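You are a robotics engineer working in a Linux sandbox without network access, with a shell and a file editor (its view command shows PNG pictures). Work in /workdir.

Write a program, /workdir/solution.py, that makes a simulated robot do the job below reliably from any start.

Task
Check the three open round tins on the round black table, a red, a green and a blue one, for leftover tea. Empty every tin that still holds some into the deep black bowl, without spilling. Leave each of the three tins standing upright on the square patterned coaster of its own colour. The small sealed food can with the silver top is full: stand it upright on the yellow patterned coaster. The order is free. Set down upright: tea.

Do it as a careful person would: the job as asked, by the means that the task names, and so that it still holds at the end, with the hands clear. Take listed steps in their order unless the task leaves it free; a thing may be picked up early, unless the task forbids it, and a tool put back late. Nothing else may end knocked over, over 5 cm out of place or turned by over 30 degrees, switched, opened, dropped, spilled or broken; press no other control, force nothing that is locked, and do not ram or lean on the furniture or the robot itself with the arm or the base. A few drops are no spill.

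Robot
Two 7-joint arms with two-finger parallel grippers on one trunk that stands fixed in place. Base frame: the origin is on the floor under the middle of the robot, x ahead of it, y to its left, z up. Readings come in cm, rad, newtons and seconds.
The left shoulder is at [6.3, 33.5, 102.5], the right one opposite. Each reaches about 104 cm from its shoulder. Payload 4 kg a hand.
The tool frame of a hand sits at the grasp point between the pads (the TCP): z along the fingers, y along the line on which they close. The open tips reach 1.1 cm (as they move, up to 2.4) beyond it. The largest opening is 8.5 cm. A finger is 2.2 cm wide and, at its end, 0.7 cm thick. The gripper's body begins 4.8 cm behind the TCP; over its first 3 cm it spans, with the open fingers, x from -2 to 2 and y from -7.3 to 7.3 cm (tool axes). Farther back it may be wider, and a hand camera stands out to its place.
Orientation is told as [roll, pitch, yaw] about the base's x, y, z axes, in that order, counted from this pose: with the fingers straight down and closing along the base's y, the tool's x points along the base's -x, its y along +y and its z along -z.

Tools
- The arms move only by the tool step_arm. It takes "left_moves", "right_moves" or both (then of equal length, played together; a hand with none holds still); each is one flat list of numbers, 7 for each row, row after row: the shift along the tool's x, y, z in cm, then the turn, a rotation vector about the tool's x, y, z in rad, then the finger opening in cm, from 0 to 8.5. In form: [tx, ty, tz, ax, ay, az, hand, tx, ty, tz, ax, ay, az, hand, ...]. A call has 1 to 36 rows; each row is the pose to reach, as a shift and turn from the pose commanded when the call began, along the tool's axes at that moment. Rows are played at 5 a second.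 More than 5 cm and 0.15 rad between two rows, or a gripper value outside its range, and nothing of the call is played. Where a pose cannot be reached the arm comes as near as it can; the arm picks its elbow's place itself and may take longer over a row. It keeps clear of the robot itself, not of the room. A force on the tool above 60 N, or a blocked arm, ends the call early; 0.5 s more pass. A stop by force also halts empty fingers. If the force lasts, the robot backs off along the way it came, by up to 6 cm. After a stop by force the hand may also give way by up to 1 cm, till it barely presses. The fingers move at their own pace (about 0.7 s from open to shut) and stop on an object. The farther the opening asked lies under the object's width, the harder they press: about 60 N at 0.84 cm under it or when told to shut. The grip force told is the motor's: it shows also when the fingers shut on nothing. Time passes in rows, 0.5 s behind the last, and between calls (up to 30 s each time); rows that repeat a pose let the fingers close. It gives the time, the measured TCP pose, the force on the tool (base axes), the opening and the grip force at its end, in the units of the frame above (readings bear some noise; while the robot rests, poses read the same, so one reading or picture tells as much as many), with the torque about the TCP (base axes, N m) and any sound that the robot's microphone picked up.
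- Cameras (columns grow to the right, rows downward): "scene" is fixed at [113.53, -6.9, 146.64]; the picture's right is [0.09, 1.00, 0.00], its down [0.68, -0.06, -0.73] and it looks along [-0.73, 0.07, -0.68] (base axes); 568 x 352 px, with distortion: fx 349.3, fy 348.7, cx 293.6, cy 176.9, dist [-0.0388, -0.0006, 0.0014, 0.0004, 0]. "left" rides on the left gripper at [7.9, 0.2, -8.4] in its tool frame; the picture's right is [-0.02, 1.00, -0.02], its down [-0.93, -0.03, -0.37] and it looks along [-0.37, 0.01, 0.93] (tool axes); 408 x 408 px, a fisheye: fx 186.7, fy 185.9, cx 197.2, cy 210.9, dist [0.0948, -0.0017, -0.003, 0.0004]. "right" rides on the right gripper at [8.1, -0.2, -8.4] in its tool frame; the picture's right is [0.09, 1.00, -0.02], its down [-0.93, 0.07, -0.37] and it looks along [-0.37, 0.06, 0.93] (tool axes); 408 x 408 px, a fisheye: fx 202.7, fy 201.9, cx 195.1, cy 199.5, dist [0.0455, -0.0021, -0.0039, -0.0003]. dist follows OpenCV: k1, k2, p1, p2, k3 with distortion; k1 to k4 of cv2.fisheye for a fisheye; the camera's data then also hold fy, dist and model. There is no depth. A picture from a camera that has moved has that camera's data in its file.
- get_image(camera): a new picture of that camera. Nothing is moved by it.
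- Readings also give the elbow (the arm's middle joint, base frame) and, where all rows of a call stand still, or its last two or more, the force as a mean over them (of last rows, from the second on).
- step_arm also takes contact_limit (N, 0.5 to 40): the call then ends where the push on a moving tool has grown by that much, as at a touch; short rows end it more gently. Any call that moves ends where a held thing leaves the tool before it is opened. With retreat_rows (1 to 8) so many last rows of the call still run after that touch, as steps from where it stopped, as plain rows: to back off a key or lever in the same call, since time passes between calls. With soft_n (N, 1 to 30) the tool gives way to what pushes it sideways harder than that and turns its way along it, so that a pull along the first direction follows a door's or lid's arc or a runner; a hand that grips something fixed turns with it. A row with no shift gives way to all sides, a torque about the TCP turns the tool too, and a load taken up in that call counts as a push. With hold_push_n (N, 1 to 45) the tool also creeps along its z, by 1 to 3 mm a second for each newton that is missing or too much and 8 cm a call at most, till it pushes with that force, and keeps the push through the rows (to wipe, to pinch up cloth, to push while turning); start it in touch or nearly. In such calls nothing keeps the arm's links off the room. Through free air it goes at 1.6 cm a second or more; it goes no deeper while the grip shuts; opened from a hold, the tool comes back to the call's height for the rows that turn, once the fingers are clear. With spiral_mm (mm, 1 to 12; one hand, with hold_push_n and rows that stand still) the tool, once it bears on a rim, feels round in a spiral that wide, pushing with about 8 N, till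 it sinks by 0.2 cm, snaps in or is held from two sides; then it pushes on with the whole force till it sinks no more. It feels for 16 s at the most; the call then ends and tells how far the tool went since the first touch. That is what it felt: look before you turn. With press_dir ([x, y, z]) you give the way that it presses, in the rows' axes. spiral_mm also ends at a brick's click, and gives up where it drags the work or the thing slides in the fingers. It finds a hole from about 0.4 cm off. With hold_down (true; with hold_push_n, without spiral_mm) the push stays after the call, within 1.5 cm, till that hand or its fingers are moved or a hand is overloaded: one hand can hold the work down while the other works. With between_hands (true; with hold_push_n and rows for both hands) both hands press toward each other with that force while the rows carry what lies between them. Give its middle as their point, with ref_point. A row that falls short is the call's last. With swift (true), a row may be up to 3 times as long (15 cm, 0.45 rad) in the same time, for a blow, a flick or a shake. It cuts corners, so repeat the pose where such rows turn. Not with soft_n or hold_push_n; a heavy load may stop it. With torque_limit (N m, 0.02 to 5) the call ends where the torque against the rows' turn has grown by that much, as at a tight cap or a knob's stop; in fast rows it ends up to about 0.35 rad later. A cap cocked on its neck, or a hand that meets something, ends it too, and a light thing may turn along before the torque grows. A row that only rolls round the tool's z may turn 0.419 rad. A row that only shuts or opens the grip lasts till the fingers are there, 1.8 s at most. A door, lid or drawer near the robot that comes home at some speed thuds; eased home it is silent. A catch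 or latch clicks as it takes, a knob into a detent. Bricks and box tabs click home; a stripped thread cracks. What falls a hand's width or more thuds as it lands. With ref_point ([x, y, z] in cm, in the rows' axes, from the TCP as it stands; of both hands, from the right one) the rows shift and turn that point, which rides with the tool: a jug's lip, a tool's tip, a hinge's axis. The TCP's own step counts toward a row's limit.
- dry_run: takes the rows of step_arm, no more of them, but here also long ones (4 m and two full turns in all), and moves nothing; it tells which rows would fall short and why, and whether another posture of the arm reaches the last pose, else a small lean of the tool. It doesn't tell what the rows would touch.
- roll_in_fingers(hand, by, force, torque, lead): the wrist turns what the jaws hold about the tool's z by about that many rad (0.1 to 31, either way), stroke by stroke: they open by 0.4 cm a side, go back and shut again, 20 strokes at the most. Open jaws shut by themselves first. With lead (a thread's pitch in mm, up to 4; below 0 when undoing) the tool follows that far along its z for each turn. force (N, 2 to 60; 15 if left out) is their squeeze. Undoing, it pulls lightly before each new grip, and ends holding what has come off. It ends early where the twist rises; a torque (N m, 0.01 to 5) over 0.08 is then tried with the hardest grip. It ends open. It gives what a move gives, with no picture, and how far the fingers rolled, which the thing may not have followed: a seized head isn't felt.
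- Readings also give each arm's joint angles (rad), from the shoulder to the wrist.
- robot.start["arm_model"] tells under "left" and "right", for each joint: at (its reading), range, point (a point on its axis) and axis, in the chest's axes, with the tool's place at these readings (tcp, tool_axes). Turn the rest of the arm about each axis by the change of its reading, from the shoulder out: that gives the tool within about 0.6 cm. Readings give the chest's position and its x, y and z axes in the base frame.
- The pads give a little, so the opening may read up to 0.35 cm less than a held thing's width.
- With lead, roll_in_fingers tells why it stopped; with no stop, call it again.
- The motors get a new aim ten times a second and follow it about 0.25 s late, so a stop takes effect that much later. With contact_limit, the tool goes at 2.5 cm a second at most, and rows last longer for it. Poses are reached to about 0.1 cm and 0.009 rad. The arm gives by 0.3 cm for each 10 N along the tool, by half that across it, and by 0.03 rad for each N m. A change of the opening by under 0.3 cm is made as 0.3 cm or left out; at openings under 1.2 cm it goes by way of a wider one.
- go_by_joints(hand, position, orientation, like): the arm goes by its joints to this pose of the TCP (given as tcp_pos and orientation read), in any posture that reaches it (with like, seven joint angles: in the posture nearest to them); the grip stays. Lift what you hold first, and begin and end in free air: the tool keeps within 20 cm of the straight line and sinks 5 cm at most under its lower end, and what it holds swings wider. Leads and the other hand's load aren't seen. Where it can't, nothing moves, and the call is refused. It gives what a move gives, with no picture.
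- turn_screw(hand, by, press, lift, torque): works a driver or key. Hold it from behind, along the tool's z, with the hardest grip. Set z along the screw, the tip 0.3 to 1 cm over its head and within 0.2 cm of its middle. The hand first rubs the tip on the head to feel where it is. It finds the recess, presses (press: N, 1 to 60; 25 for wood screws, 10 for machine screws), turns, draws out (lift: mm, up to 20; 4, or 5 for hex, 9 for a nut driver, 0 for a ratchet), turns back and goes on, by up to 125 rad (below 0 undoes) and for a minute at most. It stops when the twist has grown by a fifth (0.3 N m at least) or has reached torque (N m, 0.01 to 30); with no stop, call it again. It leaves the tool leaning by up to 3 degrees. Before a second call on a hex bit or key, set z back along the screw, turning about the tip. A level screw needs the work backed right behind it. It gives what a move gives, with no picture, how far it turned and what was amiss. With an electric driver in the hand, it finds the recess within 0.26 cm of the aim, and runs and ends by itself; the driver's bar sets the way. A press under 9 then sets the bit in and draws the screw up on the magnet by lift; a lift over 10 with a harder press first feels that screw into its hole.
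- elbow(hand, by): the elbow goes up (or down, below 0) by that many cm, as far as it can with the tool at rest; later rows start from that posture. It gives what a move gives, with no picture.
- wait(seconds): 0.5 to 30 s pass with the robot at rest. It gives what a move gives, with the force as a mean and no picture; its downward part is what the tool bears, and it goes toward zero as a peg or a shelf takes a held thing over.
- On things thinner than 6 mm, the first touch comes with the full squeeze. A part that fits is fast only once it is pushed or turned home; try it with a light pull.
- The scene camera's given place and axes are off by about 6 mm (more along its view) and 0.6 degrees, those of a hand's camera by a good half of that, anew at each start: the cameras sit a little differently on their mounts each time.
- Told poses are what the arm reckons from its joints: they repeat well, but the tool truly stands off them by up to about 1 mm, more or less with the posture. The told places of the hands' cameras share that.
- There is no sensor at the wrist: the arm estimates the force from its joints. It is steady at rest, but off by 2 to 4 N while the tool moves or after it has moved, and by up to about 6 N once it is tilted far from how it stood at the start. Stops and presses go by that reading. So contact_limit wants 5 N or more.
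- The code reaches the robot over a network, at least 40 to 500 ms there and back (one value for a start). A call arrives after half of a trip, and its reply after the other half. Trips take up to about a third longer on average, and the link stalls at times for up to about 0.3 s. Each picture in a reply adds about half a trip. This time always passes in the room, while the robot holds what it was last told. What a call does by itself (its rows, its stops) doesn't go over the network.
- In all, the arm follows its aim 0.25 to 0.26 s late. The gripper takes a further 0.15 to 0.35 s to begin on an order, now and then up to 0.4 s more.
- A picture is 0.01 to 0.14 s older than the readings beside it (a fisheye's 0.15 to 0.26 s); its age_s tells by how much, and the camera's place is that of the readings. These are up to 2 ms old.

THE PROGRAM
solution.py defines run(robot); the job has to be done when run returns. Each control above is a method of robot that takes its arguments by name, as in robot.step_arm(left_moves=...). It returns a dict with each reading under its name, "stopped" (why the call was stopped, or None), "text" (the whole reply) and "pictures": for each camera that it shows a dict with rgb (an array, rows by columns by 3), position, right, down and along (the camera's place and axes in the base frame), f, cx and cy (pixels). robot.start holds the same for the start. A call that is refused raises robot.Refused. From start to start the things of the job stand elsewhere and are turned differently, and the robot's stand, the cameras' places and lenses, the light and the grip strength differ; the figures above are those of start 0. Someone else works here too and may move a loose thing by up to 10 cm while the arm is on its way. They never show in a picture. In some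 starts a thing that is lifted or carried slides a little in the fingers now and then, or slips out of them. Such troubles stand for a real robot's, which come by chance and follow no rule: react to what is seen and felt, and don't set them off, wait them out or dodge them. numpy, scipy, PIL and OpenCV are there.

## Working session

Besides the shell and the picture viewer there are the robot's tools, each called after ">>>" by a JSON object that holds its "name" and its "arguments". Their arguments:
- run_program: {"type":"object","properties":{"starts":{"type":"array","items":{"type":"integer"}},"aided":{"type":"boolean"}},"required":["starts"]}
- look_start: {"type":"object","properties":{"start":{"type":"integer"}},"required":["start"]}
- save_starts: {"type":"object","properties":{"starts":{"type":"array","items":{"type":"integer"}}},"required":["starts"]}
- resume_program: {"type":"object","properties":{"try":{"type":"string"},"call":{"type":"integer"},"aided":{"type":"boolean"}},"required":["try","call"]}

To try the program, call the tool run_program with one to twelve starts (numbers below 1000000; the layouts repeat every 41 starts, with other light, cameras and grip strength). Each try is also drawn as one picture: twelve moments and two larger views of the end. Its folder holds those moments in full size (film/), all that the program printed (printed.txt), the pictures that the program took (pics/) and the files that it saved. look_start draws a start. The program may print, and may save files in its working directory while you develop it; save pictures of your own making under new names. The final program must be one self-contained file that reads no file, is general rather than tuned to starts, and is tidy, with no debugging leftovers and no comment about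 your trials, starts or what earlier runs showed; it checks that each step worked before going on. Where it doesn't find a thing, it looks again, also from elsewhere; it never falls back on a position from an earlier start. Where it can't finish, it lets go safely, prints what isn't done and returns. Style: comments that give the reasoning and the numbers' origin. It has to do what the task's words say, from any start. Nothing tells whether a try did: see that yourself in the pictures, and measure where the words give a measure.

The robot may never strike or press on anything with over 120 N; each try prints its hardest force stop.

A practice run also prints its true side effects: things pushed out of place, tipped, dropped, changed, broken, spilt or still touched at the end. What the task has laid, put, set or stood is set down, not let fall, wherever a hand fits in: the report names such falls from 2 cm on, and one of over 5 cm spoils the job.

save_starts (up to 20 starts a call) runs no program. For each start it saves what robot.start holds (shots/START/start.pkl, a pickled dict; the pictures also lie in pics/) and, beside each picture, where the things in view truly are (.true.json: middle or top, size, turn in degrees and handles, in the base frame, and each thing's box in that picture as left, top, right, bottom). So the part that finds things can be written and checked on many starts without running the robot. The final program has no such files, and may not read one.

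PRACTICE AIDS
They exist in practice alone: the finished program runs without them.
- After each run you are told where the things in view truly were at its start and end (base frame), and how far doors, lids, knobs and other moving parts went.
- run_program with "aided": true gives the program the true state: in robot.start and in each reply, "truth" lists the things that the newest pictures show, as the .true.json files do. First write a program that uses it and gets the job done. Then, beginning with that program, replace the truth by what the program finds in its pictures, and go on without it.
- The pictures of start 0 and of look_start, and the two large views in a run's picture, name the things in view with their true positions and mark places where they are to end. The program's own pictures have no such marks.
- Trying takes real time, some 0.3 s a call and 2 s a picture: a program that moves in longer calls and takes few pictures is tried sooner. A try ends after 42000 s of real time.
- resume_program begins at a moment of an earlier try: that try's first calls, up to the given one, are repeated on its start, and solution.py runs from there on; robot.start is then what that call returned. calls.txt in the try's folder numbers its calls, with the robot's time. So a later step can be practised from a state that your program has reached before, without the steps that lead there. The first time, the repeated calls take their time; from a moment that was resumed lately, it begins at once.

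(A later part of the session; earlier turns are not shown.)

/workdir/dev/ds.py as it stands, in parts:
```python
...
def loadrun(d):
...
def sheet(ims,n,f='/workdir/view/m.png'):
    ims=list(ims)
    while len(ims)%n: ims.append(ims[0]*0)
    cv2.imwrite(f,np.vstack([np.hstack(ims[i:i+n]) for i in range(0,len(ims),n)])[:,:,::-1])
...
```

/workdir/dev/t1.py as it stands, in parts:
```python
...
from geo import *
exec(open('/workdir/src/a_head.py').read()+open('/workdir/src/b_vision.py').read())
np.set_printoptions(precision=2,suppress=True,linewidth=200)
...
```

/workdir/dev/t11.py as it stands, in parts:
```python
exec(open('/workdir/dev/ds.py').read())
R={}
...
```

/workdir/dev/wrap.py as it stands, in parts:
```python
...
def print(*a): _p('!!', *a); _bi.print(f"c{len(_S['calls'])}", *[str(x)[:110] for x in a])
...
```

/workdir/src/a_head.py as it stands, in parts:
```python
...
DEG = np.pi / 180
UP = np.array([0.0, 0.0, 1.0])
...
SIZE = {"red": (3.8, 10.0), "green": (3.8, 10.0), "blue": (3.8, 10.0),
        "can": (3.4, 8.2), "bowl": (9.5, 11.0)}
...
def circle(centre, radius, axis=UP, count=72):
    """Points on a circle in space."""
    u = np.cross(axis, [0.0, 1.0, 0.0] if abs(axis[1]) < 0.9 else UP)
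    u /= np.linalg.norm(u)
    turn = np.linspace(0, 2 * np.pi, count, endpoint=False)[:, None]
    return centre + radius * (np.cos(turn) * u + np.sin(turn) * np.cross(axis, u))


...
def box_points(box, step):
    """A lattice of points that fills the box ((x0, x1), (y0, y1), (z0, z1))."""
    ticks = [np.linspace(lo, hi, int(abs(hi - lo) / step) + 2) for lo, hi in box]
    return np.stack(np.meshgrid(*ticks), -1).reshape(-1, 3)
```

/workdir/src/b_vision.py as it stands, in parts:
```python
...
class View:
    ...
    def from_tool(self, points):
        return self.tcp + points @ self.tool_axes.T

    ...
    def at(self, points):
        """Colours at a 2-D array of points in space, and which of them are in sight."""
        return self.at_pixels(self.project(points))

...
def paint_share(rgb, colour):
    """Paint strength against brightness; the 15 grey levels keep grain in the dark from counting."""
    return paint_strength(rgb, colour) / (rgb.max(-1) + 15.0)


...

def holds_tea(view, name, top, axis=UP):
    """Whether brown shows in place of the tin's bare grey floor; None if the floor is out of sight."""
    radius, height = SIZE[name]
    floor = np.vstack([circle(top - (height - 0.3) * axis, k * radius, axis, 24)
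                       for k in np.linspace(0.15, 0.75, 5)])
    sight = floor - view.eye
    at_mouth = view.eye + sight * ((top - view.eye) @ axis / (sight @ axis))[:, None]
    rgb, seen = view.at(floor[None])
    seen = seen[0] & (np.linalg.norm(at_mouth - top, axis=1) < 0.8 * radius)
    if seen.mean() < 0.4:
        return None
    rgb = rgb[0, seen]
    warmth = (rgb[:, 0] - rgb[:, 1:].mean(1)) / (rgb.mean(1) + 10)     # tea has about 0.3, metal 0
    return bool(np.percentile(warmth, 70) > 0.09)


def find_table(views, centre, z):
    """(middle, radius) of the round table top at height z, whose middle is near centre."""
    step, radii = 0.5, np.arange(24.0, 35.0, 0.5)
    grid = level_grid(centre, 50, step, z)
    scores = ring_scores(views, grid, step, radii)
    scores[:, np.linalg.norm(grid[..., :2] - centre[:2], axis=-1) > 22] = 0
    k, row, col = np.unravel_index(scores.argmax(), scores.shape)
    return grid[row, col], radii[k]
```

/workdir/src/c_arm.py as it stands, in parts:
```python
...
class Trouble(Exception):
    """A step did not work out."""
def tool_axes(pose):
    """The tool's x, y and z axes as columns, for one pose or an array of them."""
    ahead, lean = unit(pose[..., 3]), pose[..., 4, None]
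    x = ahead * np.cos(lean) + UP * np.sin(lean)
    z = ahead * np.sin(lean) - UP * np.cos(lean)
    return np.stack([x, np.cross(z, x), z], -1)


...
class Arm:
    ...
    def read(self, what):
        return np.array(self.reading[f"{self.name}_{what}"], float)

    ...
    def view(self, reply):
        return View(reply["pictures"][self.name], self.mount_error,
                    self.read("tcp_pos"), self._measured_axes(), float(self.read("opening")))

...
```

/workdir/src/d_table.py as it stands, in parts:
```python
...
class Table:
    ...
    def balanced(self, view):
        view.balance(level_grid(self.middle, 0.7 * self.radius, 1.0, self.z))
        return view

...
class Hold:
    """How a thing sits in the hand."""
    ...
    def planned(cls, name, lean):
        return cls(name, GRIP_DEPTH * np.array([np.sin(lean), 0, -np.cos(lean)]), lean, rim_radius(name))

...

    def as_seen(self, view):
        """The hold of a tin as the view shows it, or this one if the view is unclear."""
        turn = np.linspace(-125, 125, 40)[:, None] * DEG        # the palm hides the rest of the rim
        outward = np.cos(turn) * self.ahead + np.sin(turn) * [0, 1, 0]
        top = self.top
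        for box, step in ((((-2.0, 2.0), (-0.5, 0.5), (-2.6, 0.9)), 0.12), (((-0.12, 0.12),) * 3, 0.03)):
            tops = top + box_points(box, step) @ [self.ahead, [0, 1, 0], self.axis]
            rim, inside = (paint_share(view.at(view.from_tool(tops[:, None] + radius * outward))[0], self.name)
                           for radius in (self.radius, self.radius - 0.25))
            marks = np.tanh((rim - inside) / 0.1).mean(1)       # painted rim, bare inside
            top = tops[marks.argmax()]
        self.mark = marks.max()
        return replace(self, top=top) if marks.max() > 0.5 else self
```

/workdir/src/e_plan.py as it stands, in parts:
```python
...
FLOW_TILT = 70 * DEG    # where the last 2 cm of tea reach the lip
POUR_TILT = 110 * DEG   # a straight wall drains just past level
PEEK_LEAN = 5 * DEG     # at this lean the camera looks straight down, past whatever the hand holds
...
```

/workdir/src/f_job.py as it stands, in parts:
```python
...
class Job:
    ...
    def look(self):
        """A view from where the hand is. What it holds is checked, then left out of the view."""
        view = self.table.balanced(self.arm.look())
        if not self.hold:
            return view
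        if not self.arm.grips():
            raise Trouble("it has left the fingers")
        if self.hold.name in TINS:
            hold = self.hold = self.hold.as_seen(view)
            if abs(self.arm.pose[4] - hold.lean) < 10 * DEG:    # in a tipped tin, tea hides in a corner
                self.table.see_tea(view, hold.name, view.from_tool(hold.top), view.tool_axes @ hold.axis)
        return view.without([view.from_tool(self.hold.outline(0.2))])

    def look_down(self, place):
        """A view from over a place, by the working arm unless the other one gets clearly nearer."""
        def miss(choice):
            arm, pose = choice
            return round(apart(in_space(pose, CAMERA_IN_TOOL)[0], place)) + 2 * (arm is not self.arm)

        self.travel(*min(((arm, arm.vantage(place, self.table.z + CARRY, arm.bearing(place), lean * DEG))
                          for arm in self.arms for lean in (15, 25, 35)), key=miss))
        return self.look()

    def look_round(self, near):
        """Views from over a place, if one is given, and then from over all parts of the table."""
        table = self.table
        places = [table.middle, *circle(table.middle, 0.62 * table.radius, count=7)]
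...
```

View /workdir/view/m.png

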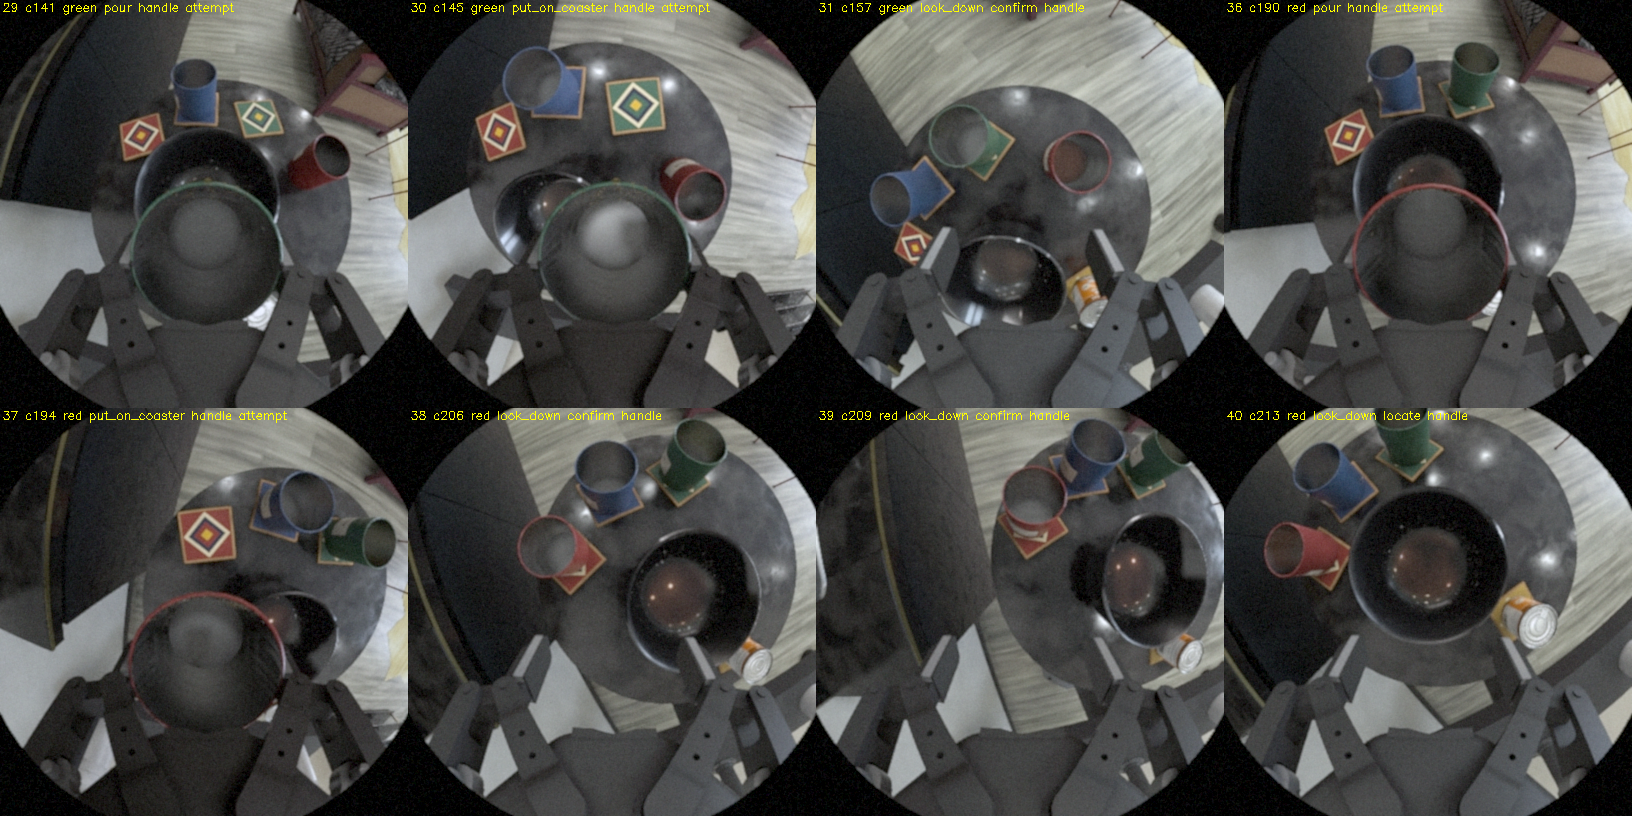

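```bash
cd /workdir && cat > dev/t12.py <<'E'
exec(open('/workdir/dev/ds.py').read())
ims=[];R=[]
A=np.arange(-25,25.1,.25)*DEG
for d in sys.argv[1:]:
    tb,vs,L=loadrun(d);lean={}
    for k,v in enumerate(vs):
        n=v.r['name']
        if v.r['cmd']>8 or v.r['opening']<6 or n not in v.T or n=='can' or v.r['pose'][4]<-.3: continue
        h=Hold.planned(n,v.r['pose'][4] if not v.r.get('hold') else v.r['hold']['lean']).as_seen(v)
        if n!='blue' and holds_tea(v,n,v.from_tool(h.top),v.tool_axes@h.axis) is not False: continue
        turn=np.linspace(120,240,25)[:,None]*DEG;P=[]
        for a in A:
            g=replace(h,lean=h.lean+a)
            P.append(g.top-9.75*g.axis+3.68*(np.cos(turn)*g.ahead+np.sin(turn)*[0,1,0]))
        I=np.log(v.at(v.from_tool(np.array(P)))[0].mean(-1)+5)
        c=(v.T[n]['centre']-v.from_tool(h.top))@v.tool_axes
        im=cv2.resize(np.clip(128+(I-gaussian_filter1d(I,25,axis=0))*600,0,255).astype(np.uint8),(50,402))
        im=np.dstack([im]*3).copy();cv2.putText(im,d.split('start')[1]+':'+str(k),(0,11),0,.35,(255,255,0),1);im[201,:8]=(0,255,255);ims.append(im)
sheet(ims[:90],30)
E
python3 dev/t12.py runs/010_* runs/00[785]_*
```

```text
(no output)
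```

View /workdir/view/m.png

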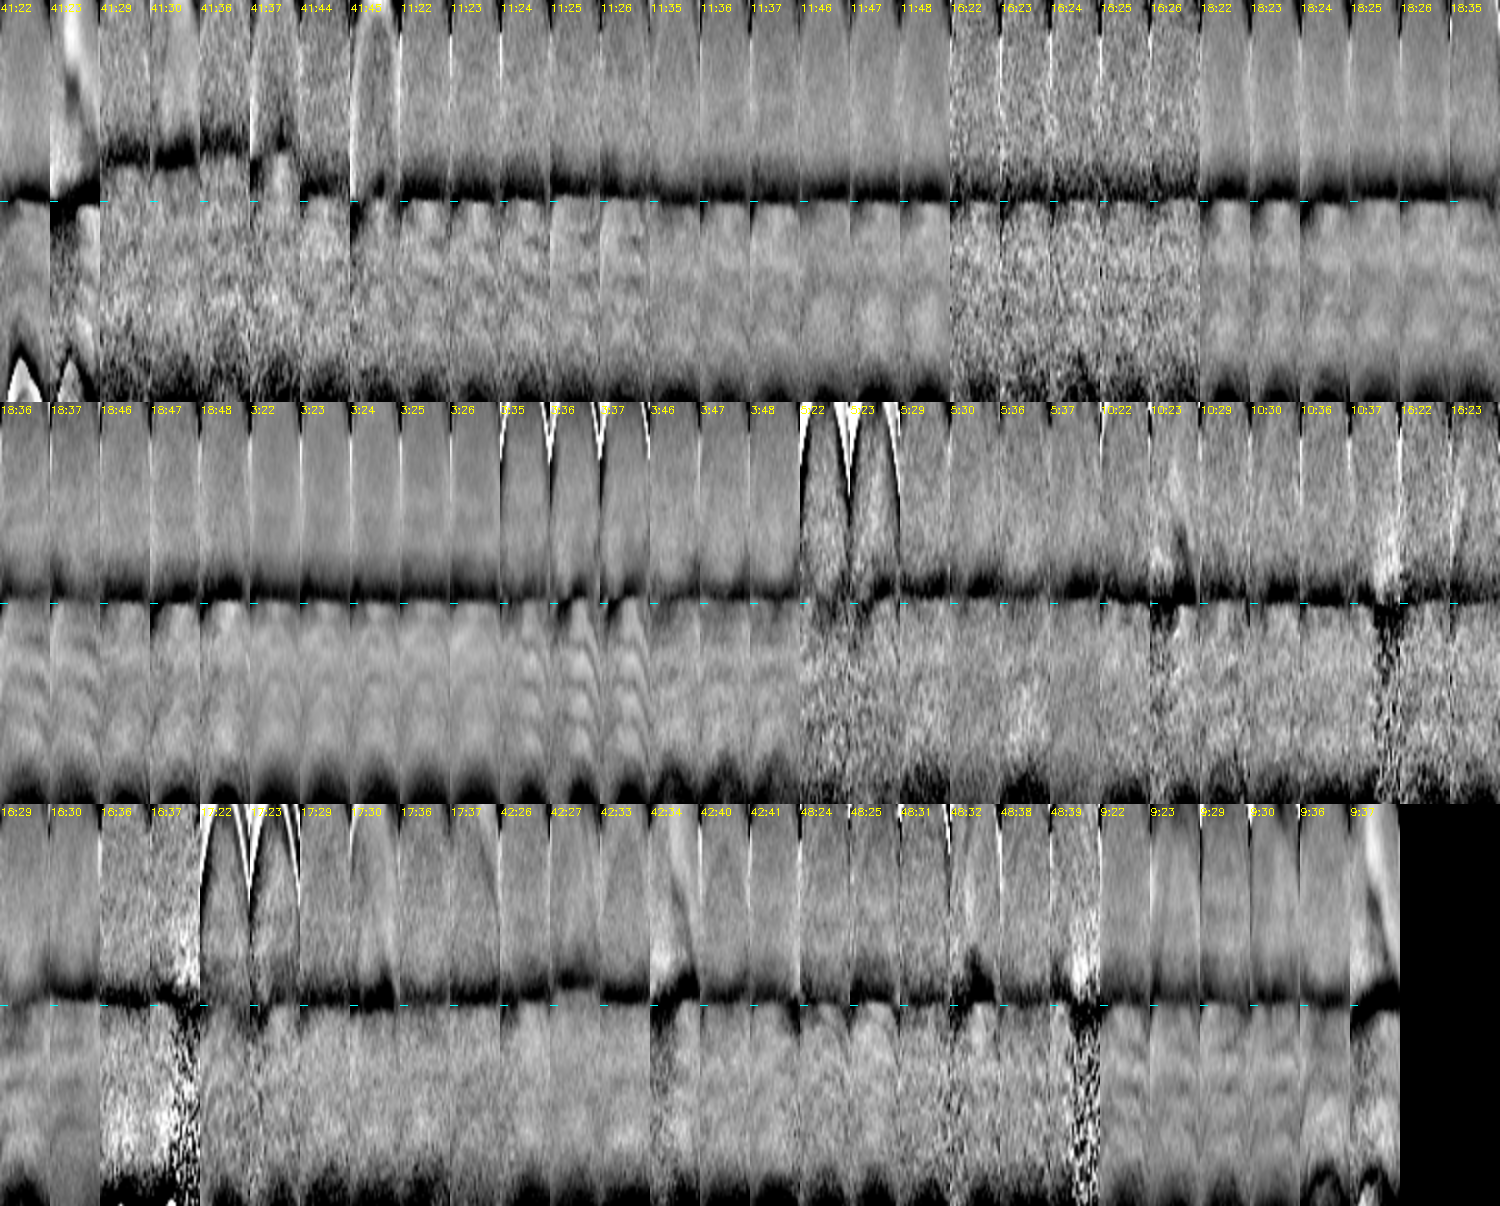

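```bash
cd /workdir && cat > dev/sub.py <<'E'
def sub(p,*pairs):
    p='/workdir/'+p;s=open(p).read()
    for a,b in pairs:
        assert s.count(a)==1,(p,a,s.count(a))
        s=s.replace(a,b)
    open(p,'w').write(s)
E
python3 - <<'E'
exec(open('/workdir/dev/sub.py').read())
p='src/d_table.py';s=open(p).read()
a=s.index('    def as_seen')
s=s[:a]+'''    def _arc(self, first, last):
        """Outward directions round the thing, between two angles in degrees from its front."""
        turn = np.linspace(first, last, 40)[:, None] * DEG
        return np.cos(turn) * self.ahead + np.sin(turn) * [0, 1, 0]

    def slid(self, view):
        """This hold of a tin, shifted to where the view shows its painted rim round the bare inside."""
        outward, top = self._arc(-125, 125), self.top       # the palm hides the rest of the rim
        for box, step in ((((-2.0, 2.0), (-0.5, 0.5), (-2.6, 0.9)), 0.12), (((-0.12, 0.12),) * 3, 0.03)):
            tops = top + box_points(box, step) @ [self.ahead, [0, 1, 0], self.axis]
            rim, inside = (view.at(view.from_tool(tops[:, None] + radius * outward))[0]
                           for radius in (self.radius, self.radius - 0.25))
            marks = np.tanh((paint_share(rim, self.name) - paint_share(inside, self.name)) / 0.1).mean(1)
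            top = tops[marks.argmax()]
        self.mark = marks.max()
        return replace(self, top=top) if marks.max() > 0.5 else self

    def turned(self, view):
        """This hold of an empty tin, turned to where the view shows the dark crease round its floor."""
        holds = [replace(self, lean=self.lean + turn) for turn in np.arange(-30, 16, 0.5) * DEG]
        creases = [hold.top - (SIZE[self.name][1] - 0.25) * hold.axis + (self.radius - 0.25) * hold._arc(125, 235)
                   for hold in holds]
        light = np.log(view.at(view.from_tool(np.array(creases)))[0].mean(-1) + 5)
        dip = gaussian_filter1d(light, 6, axis=0) - gaussian_filter1d(light, 1.5, axis=0)
        dip = np.percentile(dip, 30, axis=1)        # unlike a shadow, the crease runs along the whole arc
        self.dip = dip
        return holds[dip.argmax()] if dip.max() > 0.02 else self


'''
open(p,'w').write(s)
E
cat > dev/t12.py <<'E'
exec(open('/workdir/dev/ds.py').read())
R=[]
for d in sys.argv[1:]:
    tb,vs,L=loadrun(d)
    for k,v in enumerate(vs):
        n=v.r['name']
        if v.r['cmd']>8 or v.r['opening']<6 or n not in v.T or n=='can' or v.r['pose'][4]<-.3: continue
        h0=Hold.planned(n,v.r['pose'][4] if not v.r.get('hold') else v.r['hold']['lean'])
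        h=h0.slid(v)
        if n!='blue' and holds_tea(v,n,v.from_tool(h.top),v.tool_axes@h.axis) is not False: continue
        g=h.turned(v);g2=g.slid(v);g3=g2.turned(v).slid(v)
        far=replace(h0,lean=h0.lean+18*DEG).slid(v).turned(v).slid(v)
        E=lambda g:((v.from_tool(g.top-5*g.axis)-v.T[n]['centre'])@v.tool_axes)@g.ahead
        j=h.dip.argmax();o=h.dip.copy();o[max(j-8,0):j+9]=0
        R.append((h.dip.max(),o.max(),E(g2),E(g3),E(far),E(far.turned(v).slid(v))))
        if abs(g.lean-h.lean)>2*DEG or h.dip.max()<.025 or abs(E(far))>.5: print(d,k,n,np.array([h.lean,g.lean,g3.lean,far.lean,v.r['pose'][4]])/DEG,np.array(R[-1]))
np.set_printoptions(precision=3);print(len(R));print(np.percentile(R,[0,5,50,95,100],axis=0))
E
python3 dev/t12.py runs/010_* runs/00[785]_* | tail -32
```

```text
runs/010_start41 29 green [35.  30.5 30.  33.  35. ] [ 0.09  0.03 -0.08 -0.05 -0.27 -0.09]
runs/010_start41 30 green [35.  30.5 30.5 33.5  5. ] [ 0.13  0.03 -0.11 -0.1  -0.36 -0.11]
runs/010_start41 36 red [30. 24. 23. 26. 30.] [ 0.08  0.03 -0.22 -0.12 -0.32 -0.15]
runs/010_start41 37 red [30.  45.5 61.  62.   5. ] [ 0.03  0.03 -1.54 -2.26 -2.35 -2.45]
runs/010_start41 45 red [25.  25.5 25.5 58.5  5. ] [ 0.02  0.01 -0.23 -0.24 -2.08 -2.24]
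runs/007_start5 22 blue [ 15.   -8.  -14.5  16.5  15. ] [ 0.04  0.03  1.55  1.57 -0.31  1.56]
runs/007_start5 23 blue [ 15.   -7.5 -15.5  15.5   5. ] [ 0.06  0.04  1.69  1.54 -0.18  1.71]
runs/007_start5 36 red [30.  29.5 29.5 58.  30. ] [ 0.07  0.02 -0.17 -0.16 -1.75 -2.05]
runs/008_start17 22 blue [ 15.   -7.5 -12.5  16.   15. ] [ 0.08  0.03  1.71  0.51 -0.18  1.71]
runs/008_start17 23 blue [ 15.   -7.5 -25.   48.5   5. ] [ 0.07  0.03  1.2   0.04 -2.39 -3.  ]
runs/008_start42 40 red [25.  24.5 25.  58.5 25. ] [ 0.09  0.03 -0.13 -0.16 -2.1  -2.21]
runs/008_start42 41 red [25.  25.  25.  58.5  5. ] [ 0.07  0.03 -0.2  -0.19 -2.07 -2.16]
runs/008_start48 31 green [20. 20. 20. 53. 20.] [ 0.08  0.02  0.01 -0.   -2.21 -2.2 ]
runs/008_start48 38 red [25.  25.  25.  58.5 25. ] [ 0.08  0.02  0.07  0.08 -2.   -2.14]
88
[[ 0.023  0.005 -1.545 -2.265 -2.392 -2.997]
 [ 0.044  0.008 -0.201 -0.19  -2.079 -2.187]
 [ 0.092  0.022 -0.086 -0.079 -0.246 -0.107]
 [ 0.128  0.033  0.136  0.107 -0.077  0.103]
 [ 0.175  0.039  1.713  1.572  0.006  1.71 ]]
```

```bash
cd /workdir && python3 - <<'E'
exec(open('/workdir/dev/sub.py').read())
p='src/d_table.py';s=open(p).read()
a=s.index('    def turned')
s=s[:a]+'''    def turned(self, view):
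        """This hold of an empty tin, turned to where the view shows the dark crease round its floor.

        A tipped tin's weight pulls its foot down, so it can only have turned toward less lean.
        """
        holds = [replace(self, lean=self.lean + turn) for turn in np.arange(-30, 10, 0.5) * DEG]
        creases = view.from_tool(np.array([hold.top - (SIZE[self.name][1] - 0.25) * hold.axis
                                           + (self.radius - 0.25) * hold._arc(130, 230) for hold in holds]))
        light = np.log(view.at(creases)[0].mean(-1) + 5)
        dip = gaussian_filter1d(light, 6, axis=0) - gaussian_filter1d(light, 1.5, axis=0)
        dip *= through_mouth(view, self.name, view.from_tool(self.top), view.tool_axes @ self.axis, creases)
        dip = np.percentile(dip, 30, axis=1)        # unlike a shadow, the crease runs along the whole arc
        dip[:10] = dip[-10:] = 0                    # the filter is lopsided at the ends
        self.dip = dip
        return holds[dip.argmax()] if dip.max() > 0.035 else self


'''
open(p,'w').write(s)
p='src/b_vision.py';s=open(p).read()
a=s.index('def holds_tea');b=s.index('def find_table')
s=s[:a]+'''def through_mouth(view, name, top, axis, points):
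    """Which of these points inside a tin the camera sees, well clear of the rim."""
    sight = points - view.eye
    at_mouth = view.eye + sight * ((top - view.eye) @ axis / (sight @ axis))[..., None]
    return np.linalg.norm(at_mouth - top, axis=-1) < 0.85 * SIZE[name][0]


def holds_tea(view, name, top, axis=UP):
    """Whether brown shows in place of the tin's bare grey floor; None if the floor is out of sight."""
    radius, height = SIZE[name]
    floor = np.array([circle(top - height * axis, k * radius, axis, 24) for k in np.linspace(0.15, 0.75, 5)])
    rgb, seen = view.at(floor)
    seen &= through_mouth(view, name, top, axis, floor)
    if seen.mean() < 0.4:
        return None
    red, green, blue = rgb[seen].T
    warmth = (red - (green + blue) / 2) / ((red + green + blue) / 3 + 10)
    return bool(np.median(warmth) > 0.06)       # bare metal has none, 2 cm of tea about 0.3


'''+s[b:]
open(p,'w').write(s)
sub('src/f_job.py',("self.hold.as_seen(view)","self.hold.slid(view)"),
('''            self.look()
            if not self.table.tea[plan.name]:
                return
        raise Trouble("tea is left in it")
''','''            view, lean = table.balanced(arm.look()), self.hold.lean
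            for _ in range(2):      # each of the two measures builds on the other
                self.hold = self.hold.slid(view).turned(view)
            self.see_held(view)
            # The last film of tea is too pale to be seen, so the tilt that the tin truly had counts too.
            if end - (lean - self.hold.lean) > DRAIN_TILT:
                table.drained[plan.name] += 1
                self.see_held(view)
                if not table.tea[plan.name]:
                    return
        raise Trouble("tea is left in it")
'''))
E
python3 dev/t12.py runs/010_* runs/00[785]_* | tail -16; sed -i 's/^POUR_TILT = 110/POUR_TILT = 115/' src/e_plan.py; python3 dev/t2.py | cut -c1-3,72-
```

```text
runs/010_start41 29 green [35.  30.5 30.  33.  35. ] [ 0.1   0.   -0.08 -0.05 -0.27 -0.09]
runs/010_start41 30 green [35.  30.5 30.5 33.5  5. ] [ 0.14  0.   -0.11 -0.1  -0.36 -0.11]
runs/010_start41 36 red [30. 24. 23. 26. 30.] [ 0.08  0.   -0.22 -0.12 -0.32 -0.15]
runs/010_start41 37 red [30. 24. 24. 48.  5.] [ 0.04  0.   -0.17 -0.17 -1.69 -1.7 ]
runs/010_start41 45 red [25. 25. 25. 43.  5.] [ 0.03  0.   -0.18 -0.2  -1.32 -1.36]
runs/007_start5 22 blue [15. 15. 15. 33. 15.] [ 0.03  0.   -0.18 -0.16 -1.5  -1.52]
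runs/007_start5 23 blue [15.  15.5 15.5 33.   5. ] [ 0.04  0.   -0.19 -0.18 -1.55 -0.2 ]
runs/008_start17 22 blue [15. 15. 15. 33. 15.] [ 0.03  0.   -0.09 -0.08 -1.51 -1.55]
runs/008_start17 23 blue [15. 15. 15. 33.  5.] [ 0.03  0.    0.03  0.07 -1.34 -1.33]
88
[[ 0.027  0.    -0.239 -0.252 -1.686 -1.7  ]
 [ 0.037  0.    -0.184 -0.185 -1.335 -0.949]
 [ 0.095  0.    -0.093 -0.084 -0.246 -0.105]
 [ 0.136  0.001  0.046  0.079 -0.071  0.052]
 [ 0.176  0.005  0.14   0.165 -0.036  0.123]]
 0 | g 0.27/0.14/5   l l35   50   40 | r 0.18/0.18/2   l l30  -50   30  0.8
 1 | g 0.29/0.29/2   r l30   60   50 | r 0.34/0.34/2   r l25   90   60  0.7
 2 | g 0.82/0.82/2   l l30  -40   30 | r 0.87/0.87/2   l l20  -10    0  0.7
 3 | g 0.52/0.52/2   r l20   70   10 | r 0.30/0.30/2   l l30  -60  -80  0.8
 4 | g 0.36/0.23/6   l l30   50   30 | r 0.04/0.04/2   r l35   70   50  0.8
 5 | g 0.24/0.22/11  l l30  -30  -30 | r 0.24/0.24/2   l l30  -20  -50  0.9
 6 | g 0.15/0.15/4   l l30  -90  -60 | r 0.05/0.05/2   r l35   60   50  0.8
 7 | g 0.41/0.14/85  r l25   60   20 | r 0.22/0.22/2   r l30   60   50  2.1
 8 | g 0.18/0.14/29  l l30  -20  -60 | r 0.04/0.04/2   r l35   70   50  1.2
 9 | g 0.66/0.66/2   l l20  -40   10 | r 0.66/0.66/2   r l35   30   40  0.8
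10 | g 0.41/0.15/53  l l25  -20   40 | r 0.21/0.21/2   r l25   60   50  1.5
11 | g 0.25/0.25/2   r l30   60   30 | r 0.40/0.40/2   r l30   60  -10  0.7
12 | g 0.24/0.19/2   l l30   60   40 | r 0.08/0.08/2   r l35   60   60  0.7
13 | g 0.24/0.11/17  l l30   50  -20 | r 0.33/0.33/2   l l25   10   40  0.9
14 | g 0.55/0.55/2   l l25  -40    0 | r 0.18/0.18/2   l l30  -30  -60  0.7
15 | g 0.47/0.41/12  r l25   50   60 | r 0.26/0.26/2   r l25   50   70  0.8
16 | g 0.34/0.31/12  l l25  -80  -80 | r 0.05/0.05/2   r l35   60   60  0.9
17 | g 0.56/0.56/2   l l30  -40   30 | r 0.49/0.36/10  l l30   50  -80  0.8
18 | g 1.15/1.15/2   l l25  -30    0 | r 0.54/0.54/2   r l30   60  -10  0.7
19 | g 0.22/0.22/2   l l35   60   60 | r 0.22/0.22/2   r l40   40   50  0.7
```

```bash
cd /workdir && wc -l src/*.py dev/wrap.py && cat src/f_job.py
```

```text
   63 src/a_head.py
  342 src/b_vision.py
  252 src/c_arm.py
  200 src/d_table.py
  168 src/e_plan.py
  343 src/f_job.py
   84 dev/wrap.py
 1452 total
# ------------------------------------------------------------------------------- the job

ORDER = ("can", "blue", "green", "red")
HOVER = 14.0        # TCP over the table for the last look: the open fingers clear the bowl by 1 cm
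SQUEEZE = 1.2       # under the nominal width: the full grip, even if the thing is 5 % slimmer
# Views for the calibration, which needs the hand turned and leant in many ways:
# (turn from the bearing in degrees, lean in degrees, height, cm beyond the middle, cm inward).
SURVEY = ((130, 0, 30, 0, 0), (80, 25, 20, 6, -4), (20, 30, 30, 8, 0), (-30, 5, 20, -4, 0),
          (-75, 15, 28, 0, 4))
SPARE_SURVEY = ((-50, 25, 24, 10, 8), (0, 10, 24, -10, 0), (50, 10, 34, 4, -8))


class Job:
    """The steps of the job. One arm works at a time, while the other one is parked."""

    def __init__(self, robot):
        self.robot = robot
        self.arms = [Arm(robot, "left"), Arm(robot, "right")]
        self.table = None
        self.hold = None            # what the working hand holds
        self.taken_from = None      # the pose at which that was gripped
        self.unsure = set(TINS)     # things that need a look from straight above
        self.failed = []            # plans that did not work out
        self.done = set()

    # ------------------------------------------------------------------- looking

    def rise(self):
        if self.table and self.arm.pose[2] < self.table.z + (CARRY if self.hold else CARRY - 3):
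            self.arm.move(self.table.high(self.arm.pose), 2.0 if self.hold else 3.0)

    def travel(self, arm, pose):
        """Bring an empty hand to a high pose, with the other arm out of its way."""
        self.rise()
        for other in self.arms:
            if other is not arm:
                other.travel(other.parking)
        self.arm = arm
        arm.travel(pose)

    def look(self):
        """A view from where the hand is. What it holds is checked, then left out of the view."""
        view = self.table.balanced(self.arm.look())
        if not self.hold:
            return view
        if not self.arm.grips():
            raise Trouble("it has left the fingers")
        if self.hold.name in TINS:
            hold = self.hold = self.hold.slid(view)
            if abs(self.arm.pose[4] - hold.lean) < 10 * DEG:    # in a tipped tin, tea hides in a corner
                self.table.see_tea(view, hold.name, view.from_tool(hold.top), view.tool_axes @ hold.axis)
        return view.without([view.from_tool(self.hold.outline(0.2))])

    def look_down(self, place):
        """A view from over a place, by the working arm unless the other one gets clearly nearer."""
        def miss(choice):
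            arm, pose = choice
            return round(apart(in_space(pose, CAMERA_IN_TOOL)[0], place)) + 2 * (arm is not self.arm)

        self.travel(*min(((arm, arm.vantage(place, self.table.z + CARRY, arm.bearing(place), lean * DEG))
                          for arm in self.arms for lean in (15, 25, 35)), key=miss))
        return self.look()

    def look_round(self, near):
        """Views from over a place, if one is given, and then from over all parts of the table."""
        table = self.table
        places = [table.middle, *circle(table.middle, 0.62 * table.radius, count=7)]
        if near is not None:
            places = [near, *sorted(places, key=lambda place: apart(place, near))]
        return (self.look_down(place) for place in places)

    def locate(self, name):
        """Find a thing standing upright, and look into it if it is a tin."""
        table = self.table
        table.tea.pop(name, None)
        if not any(table.see(view, name, view.eye) for view in self.look_round(table.tops.get(name))):
            raise Trouble(f"{LABEL[name]} is nowhere to be seen standing")
        if name not in table.tea:
            table.see(self.look_down(table.tops[name]), name)
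        table.tea.setdefault(name, True)    # in doubt, tipping an empty tin does no harm
        self.unsure.discard(name)

    def locate_coaster(self, colour):
        views = self.look_round(None)
        if not any(colour in self.table.see_coasters(view) for view in views):
            raise Trouble(f"the {colour} coaster is nowhere to be seen")

    def first_views(self):
        """Get a first idea of the table, from where the hands are or else from over the work."""
        ahead = np.array([55.0, 0.0, 0.0])      # the middle of what both arms reach
        views = [arm.view(self.robot.start) for arm in self.arms]
        try:
            self.table = Table(views, ahead)
        except Trouble:
            for arm in self.arms:
                self.travel(arm, arm.vantage(ahead, arm.shoulder[2] + 10, arm.bearing(ahead), 20 * DEG))
                views.append(arm.look())
            self.table = Table(views, ahead)
        return [self.table.balanced(view) for view in views]

    def survey(self):
        """Find the table, calibrate the cameras on the coasters, and see what stands where."""
        first, views = self.first_views(), []
        table = self.table
        sightings = [sighting for view in first for sighting in table.sightings(view)]
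        for arm in self.arms:
            out, enough = arm.bearing(table.middle), len(sightings) + 8
            for k, (turn, lean, height, beyond, inward) in enumerate(SURVEY + SPARE_SURVEY):
                if k >= len(SURVEY) and len(sightings) >= enough:
                    break
                place = table.middle + beyond * unit(out) + inward * unit(out + arm.inward * 90 * DEG)
                heading = out + arm.inward * turn * DEG
                self.travel(arm, arm.vantage(place, table.z + height, heading, lean * DEG))
                views.append(self.look())
                sightings += table.sightings(views[-1])
        table.calibrate(self.arms, sightings)
        table.see_all(views)
        for arm in self.arms:       # an elbow may pass over what stands next to the table, no farther
            arm.left_bound = max(arm.left_bound, table.middle[1] + table.radius + 15)
        self.unsure |= set(SIZE) - set(table.tops)

    def confirm(self, name):
        """Check that the thing stands on its coaster, and that it is empty if it is a tin."""
        table = self.table
        top = table.tops[name]
        # From straight above a tin hides its coaster, so look from a little nearer the robot.
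        views = (self.look_down(top - 8 * unit(np.arctan2(top[1], top[0]) + side * DEG)) for side in (40, -40))
        if not any(table.on_coaster(view, name) for view in views):
            raise Trouble("it is not seen standing on its coaster")
        if table.tea[name]:
            raise Trouble("tea is left in it")

    # ------------------------------------------------------------------- handling

    def approach(self, name):
        """Hover over the thing, with a plan that still suits what is seen from there."""
        table = self.table
        for _ in range(4):
            plan = choose_plan(table, self.arms, name, self.failed)
            pose, believed = plan.pick_pose(table), dict(table.tops)
            self.travel(plan.arm, table.high(pose))
            table.see_moves(self.look())
            self.arm.move(at_height(pose, table.z + HOVER), 3.0)
            view = self.look()
            table.see_moves(view, but=name)
            if not table.see(view, name):
                self.locate(name)
            elif (table.tea[name] == plan.pour
                  and all(apart(top, believed[other]) < 1.0 for other, top in table.tops.items())):
                return plan
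        raise Trouble("things don't stay where they were seen")

    def check_hold(self):
        """A tin that has slid halfway off the pads has to be gripped afresh."""
        hold = self.hold
        if hold.top @ hold.axis < GRIP_DEPTH - 1.5 or abs(hold.top @ hold.ahead) > 1.2:
            raise Trouble("it sits too far out in the fingers")

    def pick_up(self, plan):
        table, arm, name = self.table, self.arm, plan.name
        pose = plan.pick_pose(table)
        arm.move(at_height(pose, arm.pose[2]))
        # The force estimate wanders by up to 4 N, so a touch begins at twice that.
        if arm.feel(pose, 1.0, 8) and arm.pose[2] > pose[2] + 0.5:
            raise Trouble("the hand met something on its way down")
        arm.set_opening(2 * SIZE[name][0] - SQUEEZE)
        if not arm.grips():
            raise Trouble("the fingers closed on nothing")
        self.hold, self.taken_from = Hold.planned(name, plan.lean), arm.pose
        self.rise()
        self.look()
        self.check_hold()
        if table.tea[name] and not plan.pour:
            raise Trouble("it holds tea after all")

    def tipping(self, turn, tilts, room=2.0):
        poses = tipping_poses(self.table, self.arm, self.hold, turn, tilts)
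        return lowered(self.table, self.hold, poses, room)

    def bring_over_bowl(self, turn):
        """Hold the tin over the bowl, tipped just enough for the camera to see the bowl past it."""
        table, arm = self.table, self.arm
        for _ in range(3):
            believed = table.tops["bowl"]
            poses = self.tipping(turn, np.linspace(0, LOOK_TILT, 11), 4.0)
            arm.move(poses[0], 2.0)
            arm.follow(poses)
            if not table.see(self.look(), "bowl"):
                break
            if apart(table.tops["bowl"], believed) < MOVED:
                return
        raise Trouble("the bowl is not where it was")

    def pour(self, plan):
        """Tip the held tin over the bowl until its floor is seen bare."""
        arm = self.arm
        for turn, end in ((plan.pick_turn, POUR_TILT), (plan.put_turn, POUR_TILT + 10 * DEG)):
            self.bring_over_bowl(turn)
            self.check_hold()
            # At 10 degrees a second or less the tea doesn't slosh, and its stream stays thin.
            tilts = np.r_[np.arange(LOOK_TILT, FLOW_TILT, 2 * DEG), np.linspace(FLOW_TILT, end, 26)]
            poses = self.tipping(turn, tilts)
            arm.move(poses[0], 1.0)
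            arm.follow(poses)
            arm.rest(2.0)
            # The way back leaves more room, in case the tin has slid meanwhile.
            tilts = np.r_[np.arange(end, FLOW_TILT, -5 * DEG), np.linspace(FLOW_TILT, 0, 36)]
            arm.follow(self.tipping(plan.put_turn, tilts, np.interp(tilts, [FLOW_TILT, end], [4.0, 2.0])))
            view, lean = table.balanced(arm.look()), self.hold.lean
            for _ in range(2):      # each of the two measures builds on the other
                self.hold = self.hold.slid(view).turned(view)
            self.see_held(view)
            # The last film of tea is too pale to be seen, so the tilt that the tin truly had counts too.
            if end - (lean - self.hold.lean) > DRAIN_TILT:
                table.drained[plan.name] += 1
                self.see_held(view)
                if not table.tea[plan.name]:
                    return
        raise Trouble("tea is left in it")

    def set_down(self, pose):
        """Lower the held thing toward this pose until it stands, let go, and draw back."""
        arm = self.arm
        if apart(arm.pose, pose) > 1.5 or arm.pose[2] > pose[2] + 8:
            self.rise()
            arm.move(self.table.high(pose), 2.5)
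        # The pads cover 4 cm of it, so it can't have slid by more. That much goes by feel, at 1 cm/s.
        arm.move(at_height(pose, min(arm.pose[2], pose[2] + 4)), 2.0)
        touched_at = np.inf
        for _ in range(10):
            if not arm.feel(at_height(pose, pose[2] - 2), 0.2, 6):
                raise Trouble("nothing bears it where it was to stand")
            # An early touch counts only once it has come twice at the same height.
            if arm.pose[2] < pose[2] + 0.6 or arm.pose[2] > touched_at - 0.4:
                break
            touched_at = arm.pose[2]
        self.let_go()

    def let_go(self):
        if self.hold:
            self.table.tops[self.hold.name] = self.table.standing(self.hold.name, self.arm.pose)
            self.hold = None
        if self.arm.opening != OPEN:
            self.arm.set_opening(OPEN)
        self.rise()

    def put_on_coaster(self, plan):
        table, colour = self.table, COASTER_OF[plan.name]
        for aside in (np.zeros(3), *circle(np.zeros(3), 8.0, count=4)):
            self.arm.move(plan.peek_pose(table, aside), 2.5)
            view = self.look()
            table.see_moves(view, but=plan.name)
            if colour in table.see_coasters(view):
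                break
        else:
            del table.coasters[colour]
            raise Trouble(f"the {colour} coaster is covered or gone")
        pose = plan.put_pose(table, self.hold)
        if table.clearance(in_space(pose, self.hold.with_hand()), plan.name) < 0.3:
            raise Trouble(f"there is no room at the {colour} coaster")
        self.set_down(pose)

    def handle(self, name):
        """Take one thing to its coaster, by way of the bowl if it holds tea."""
        if COASTER_OF[name] not in self.table.coasters:
            self.locate_coaster(COASTER_OF[name])
        for thing in ("bowl", name):
            if thing in self.unsure:
                self.locate(thing)
        plan = self.approach(name)
        try:
            self.pick_up(plan)
            if plan.pour:
                self.pour(plan)
            self.put_on_coaster(plan)
        except Trouble:
            self.failed.append(plan)
            raise
        self.confirm(name)

    # ------------------------------------------------------------------- when a step fails

    def put_back(self):
        """Stand the held thing where it was taken from, or else on a free spot nearby."""
        table, arm, hold = self.table, self.arm, self.hold
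        if arm.pose[4] < PEEK_LEAN - 10 * DEG:      # caught while pouring
            arm.move(at_height(arm.pose, max(arm.pose[2], table.z + CARRY)), 1.0)
            arm.move(np.r_[arm.pose[:4], PEEK_LEAN], 1.0)
        back = hold.pose_for(table.standing(hold.name, self.taken_from), self.taken_from[3])
        for pose in [back, *free_spots(table, arm, hold)[:3]]:
            try:
                self.set_down(pose)
                return
            except Trouble:
                arm.rest(0.5)
                if not arm.grips():
                    return
        raise Trouble(f"there is nowhere to set {LABEL[hold.name]} down")

    def attempt(self, step, name):
        """Tell whether a step works. If not, the hand is left empty, open and clear of the things."""
        try:
            step(name)
            return True
        except (Trouble, self.robot.Refused) as trouble:
            print(f"Trouble with {LABEL[name]}: {trouble}")
        self.arm.rest(0.5)
        if self.hold and self.arm.grips():
            self.put_back()
        self.let_go()
        self.unsure |= {name, "bowl"}
        return False

    def work(self):
        self.survey()
        table = self.table
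        for name in [name for name in SIZE if name in self.unsure]:
            self.attempt(self.locate, name)
        # What fails is left for the next round, by when its neighbours may have made room.
        for _ in range(4):
            for name in ORDER:
                if name not in self.done and any(self.attempt(self.handle, name) for _ in range(2)):
                    self.done.add(name)
            view = self.look_down(table.middle)
            self.done = {name for name in ORDER if name in self.done
                         and (table.on_coaster(view, name) or self.attempt(self.confirm, name))}
            if len(self.done) == len(ORDER):
                break
        self.travel(self.arm, self.arm.parking)


def run(robot):
    job = Job(robot)
    try:
        job.work()
    except (Trouble, robot.Refused) as trouble:
        print(f"Giving up: {trouble}")
    for name in ORDER:
        if name not in job.done:
            full = name in TINS and (job.table is None or job.table.tea.get(name, True))
            print(f"Not done: {LABEL[name]} is not on the {COASTER_OF[name]} coaster"
                  + (", and may still hold tea" if full else ""))
```

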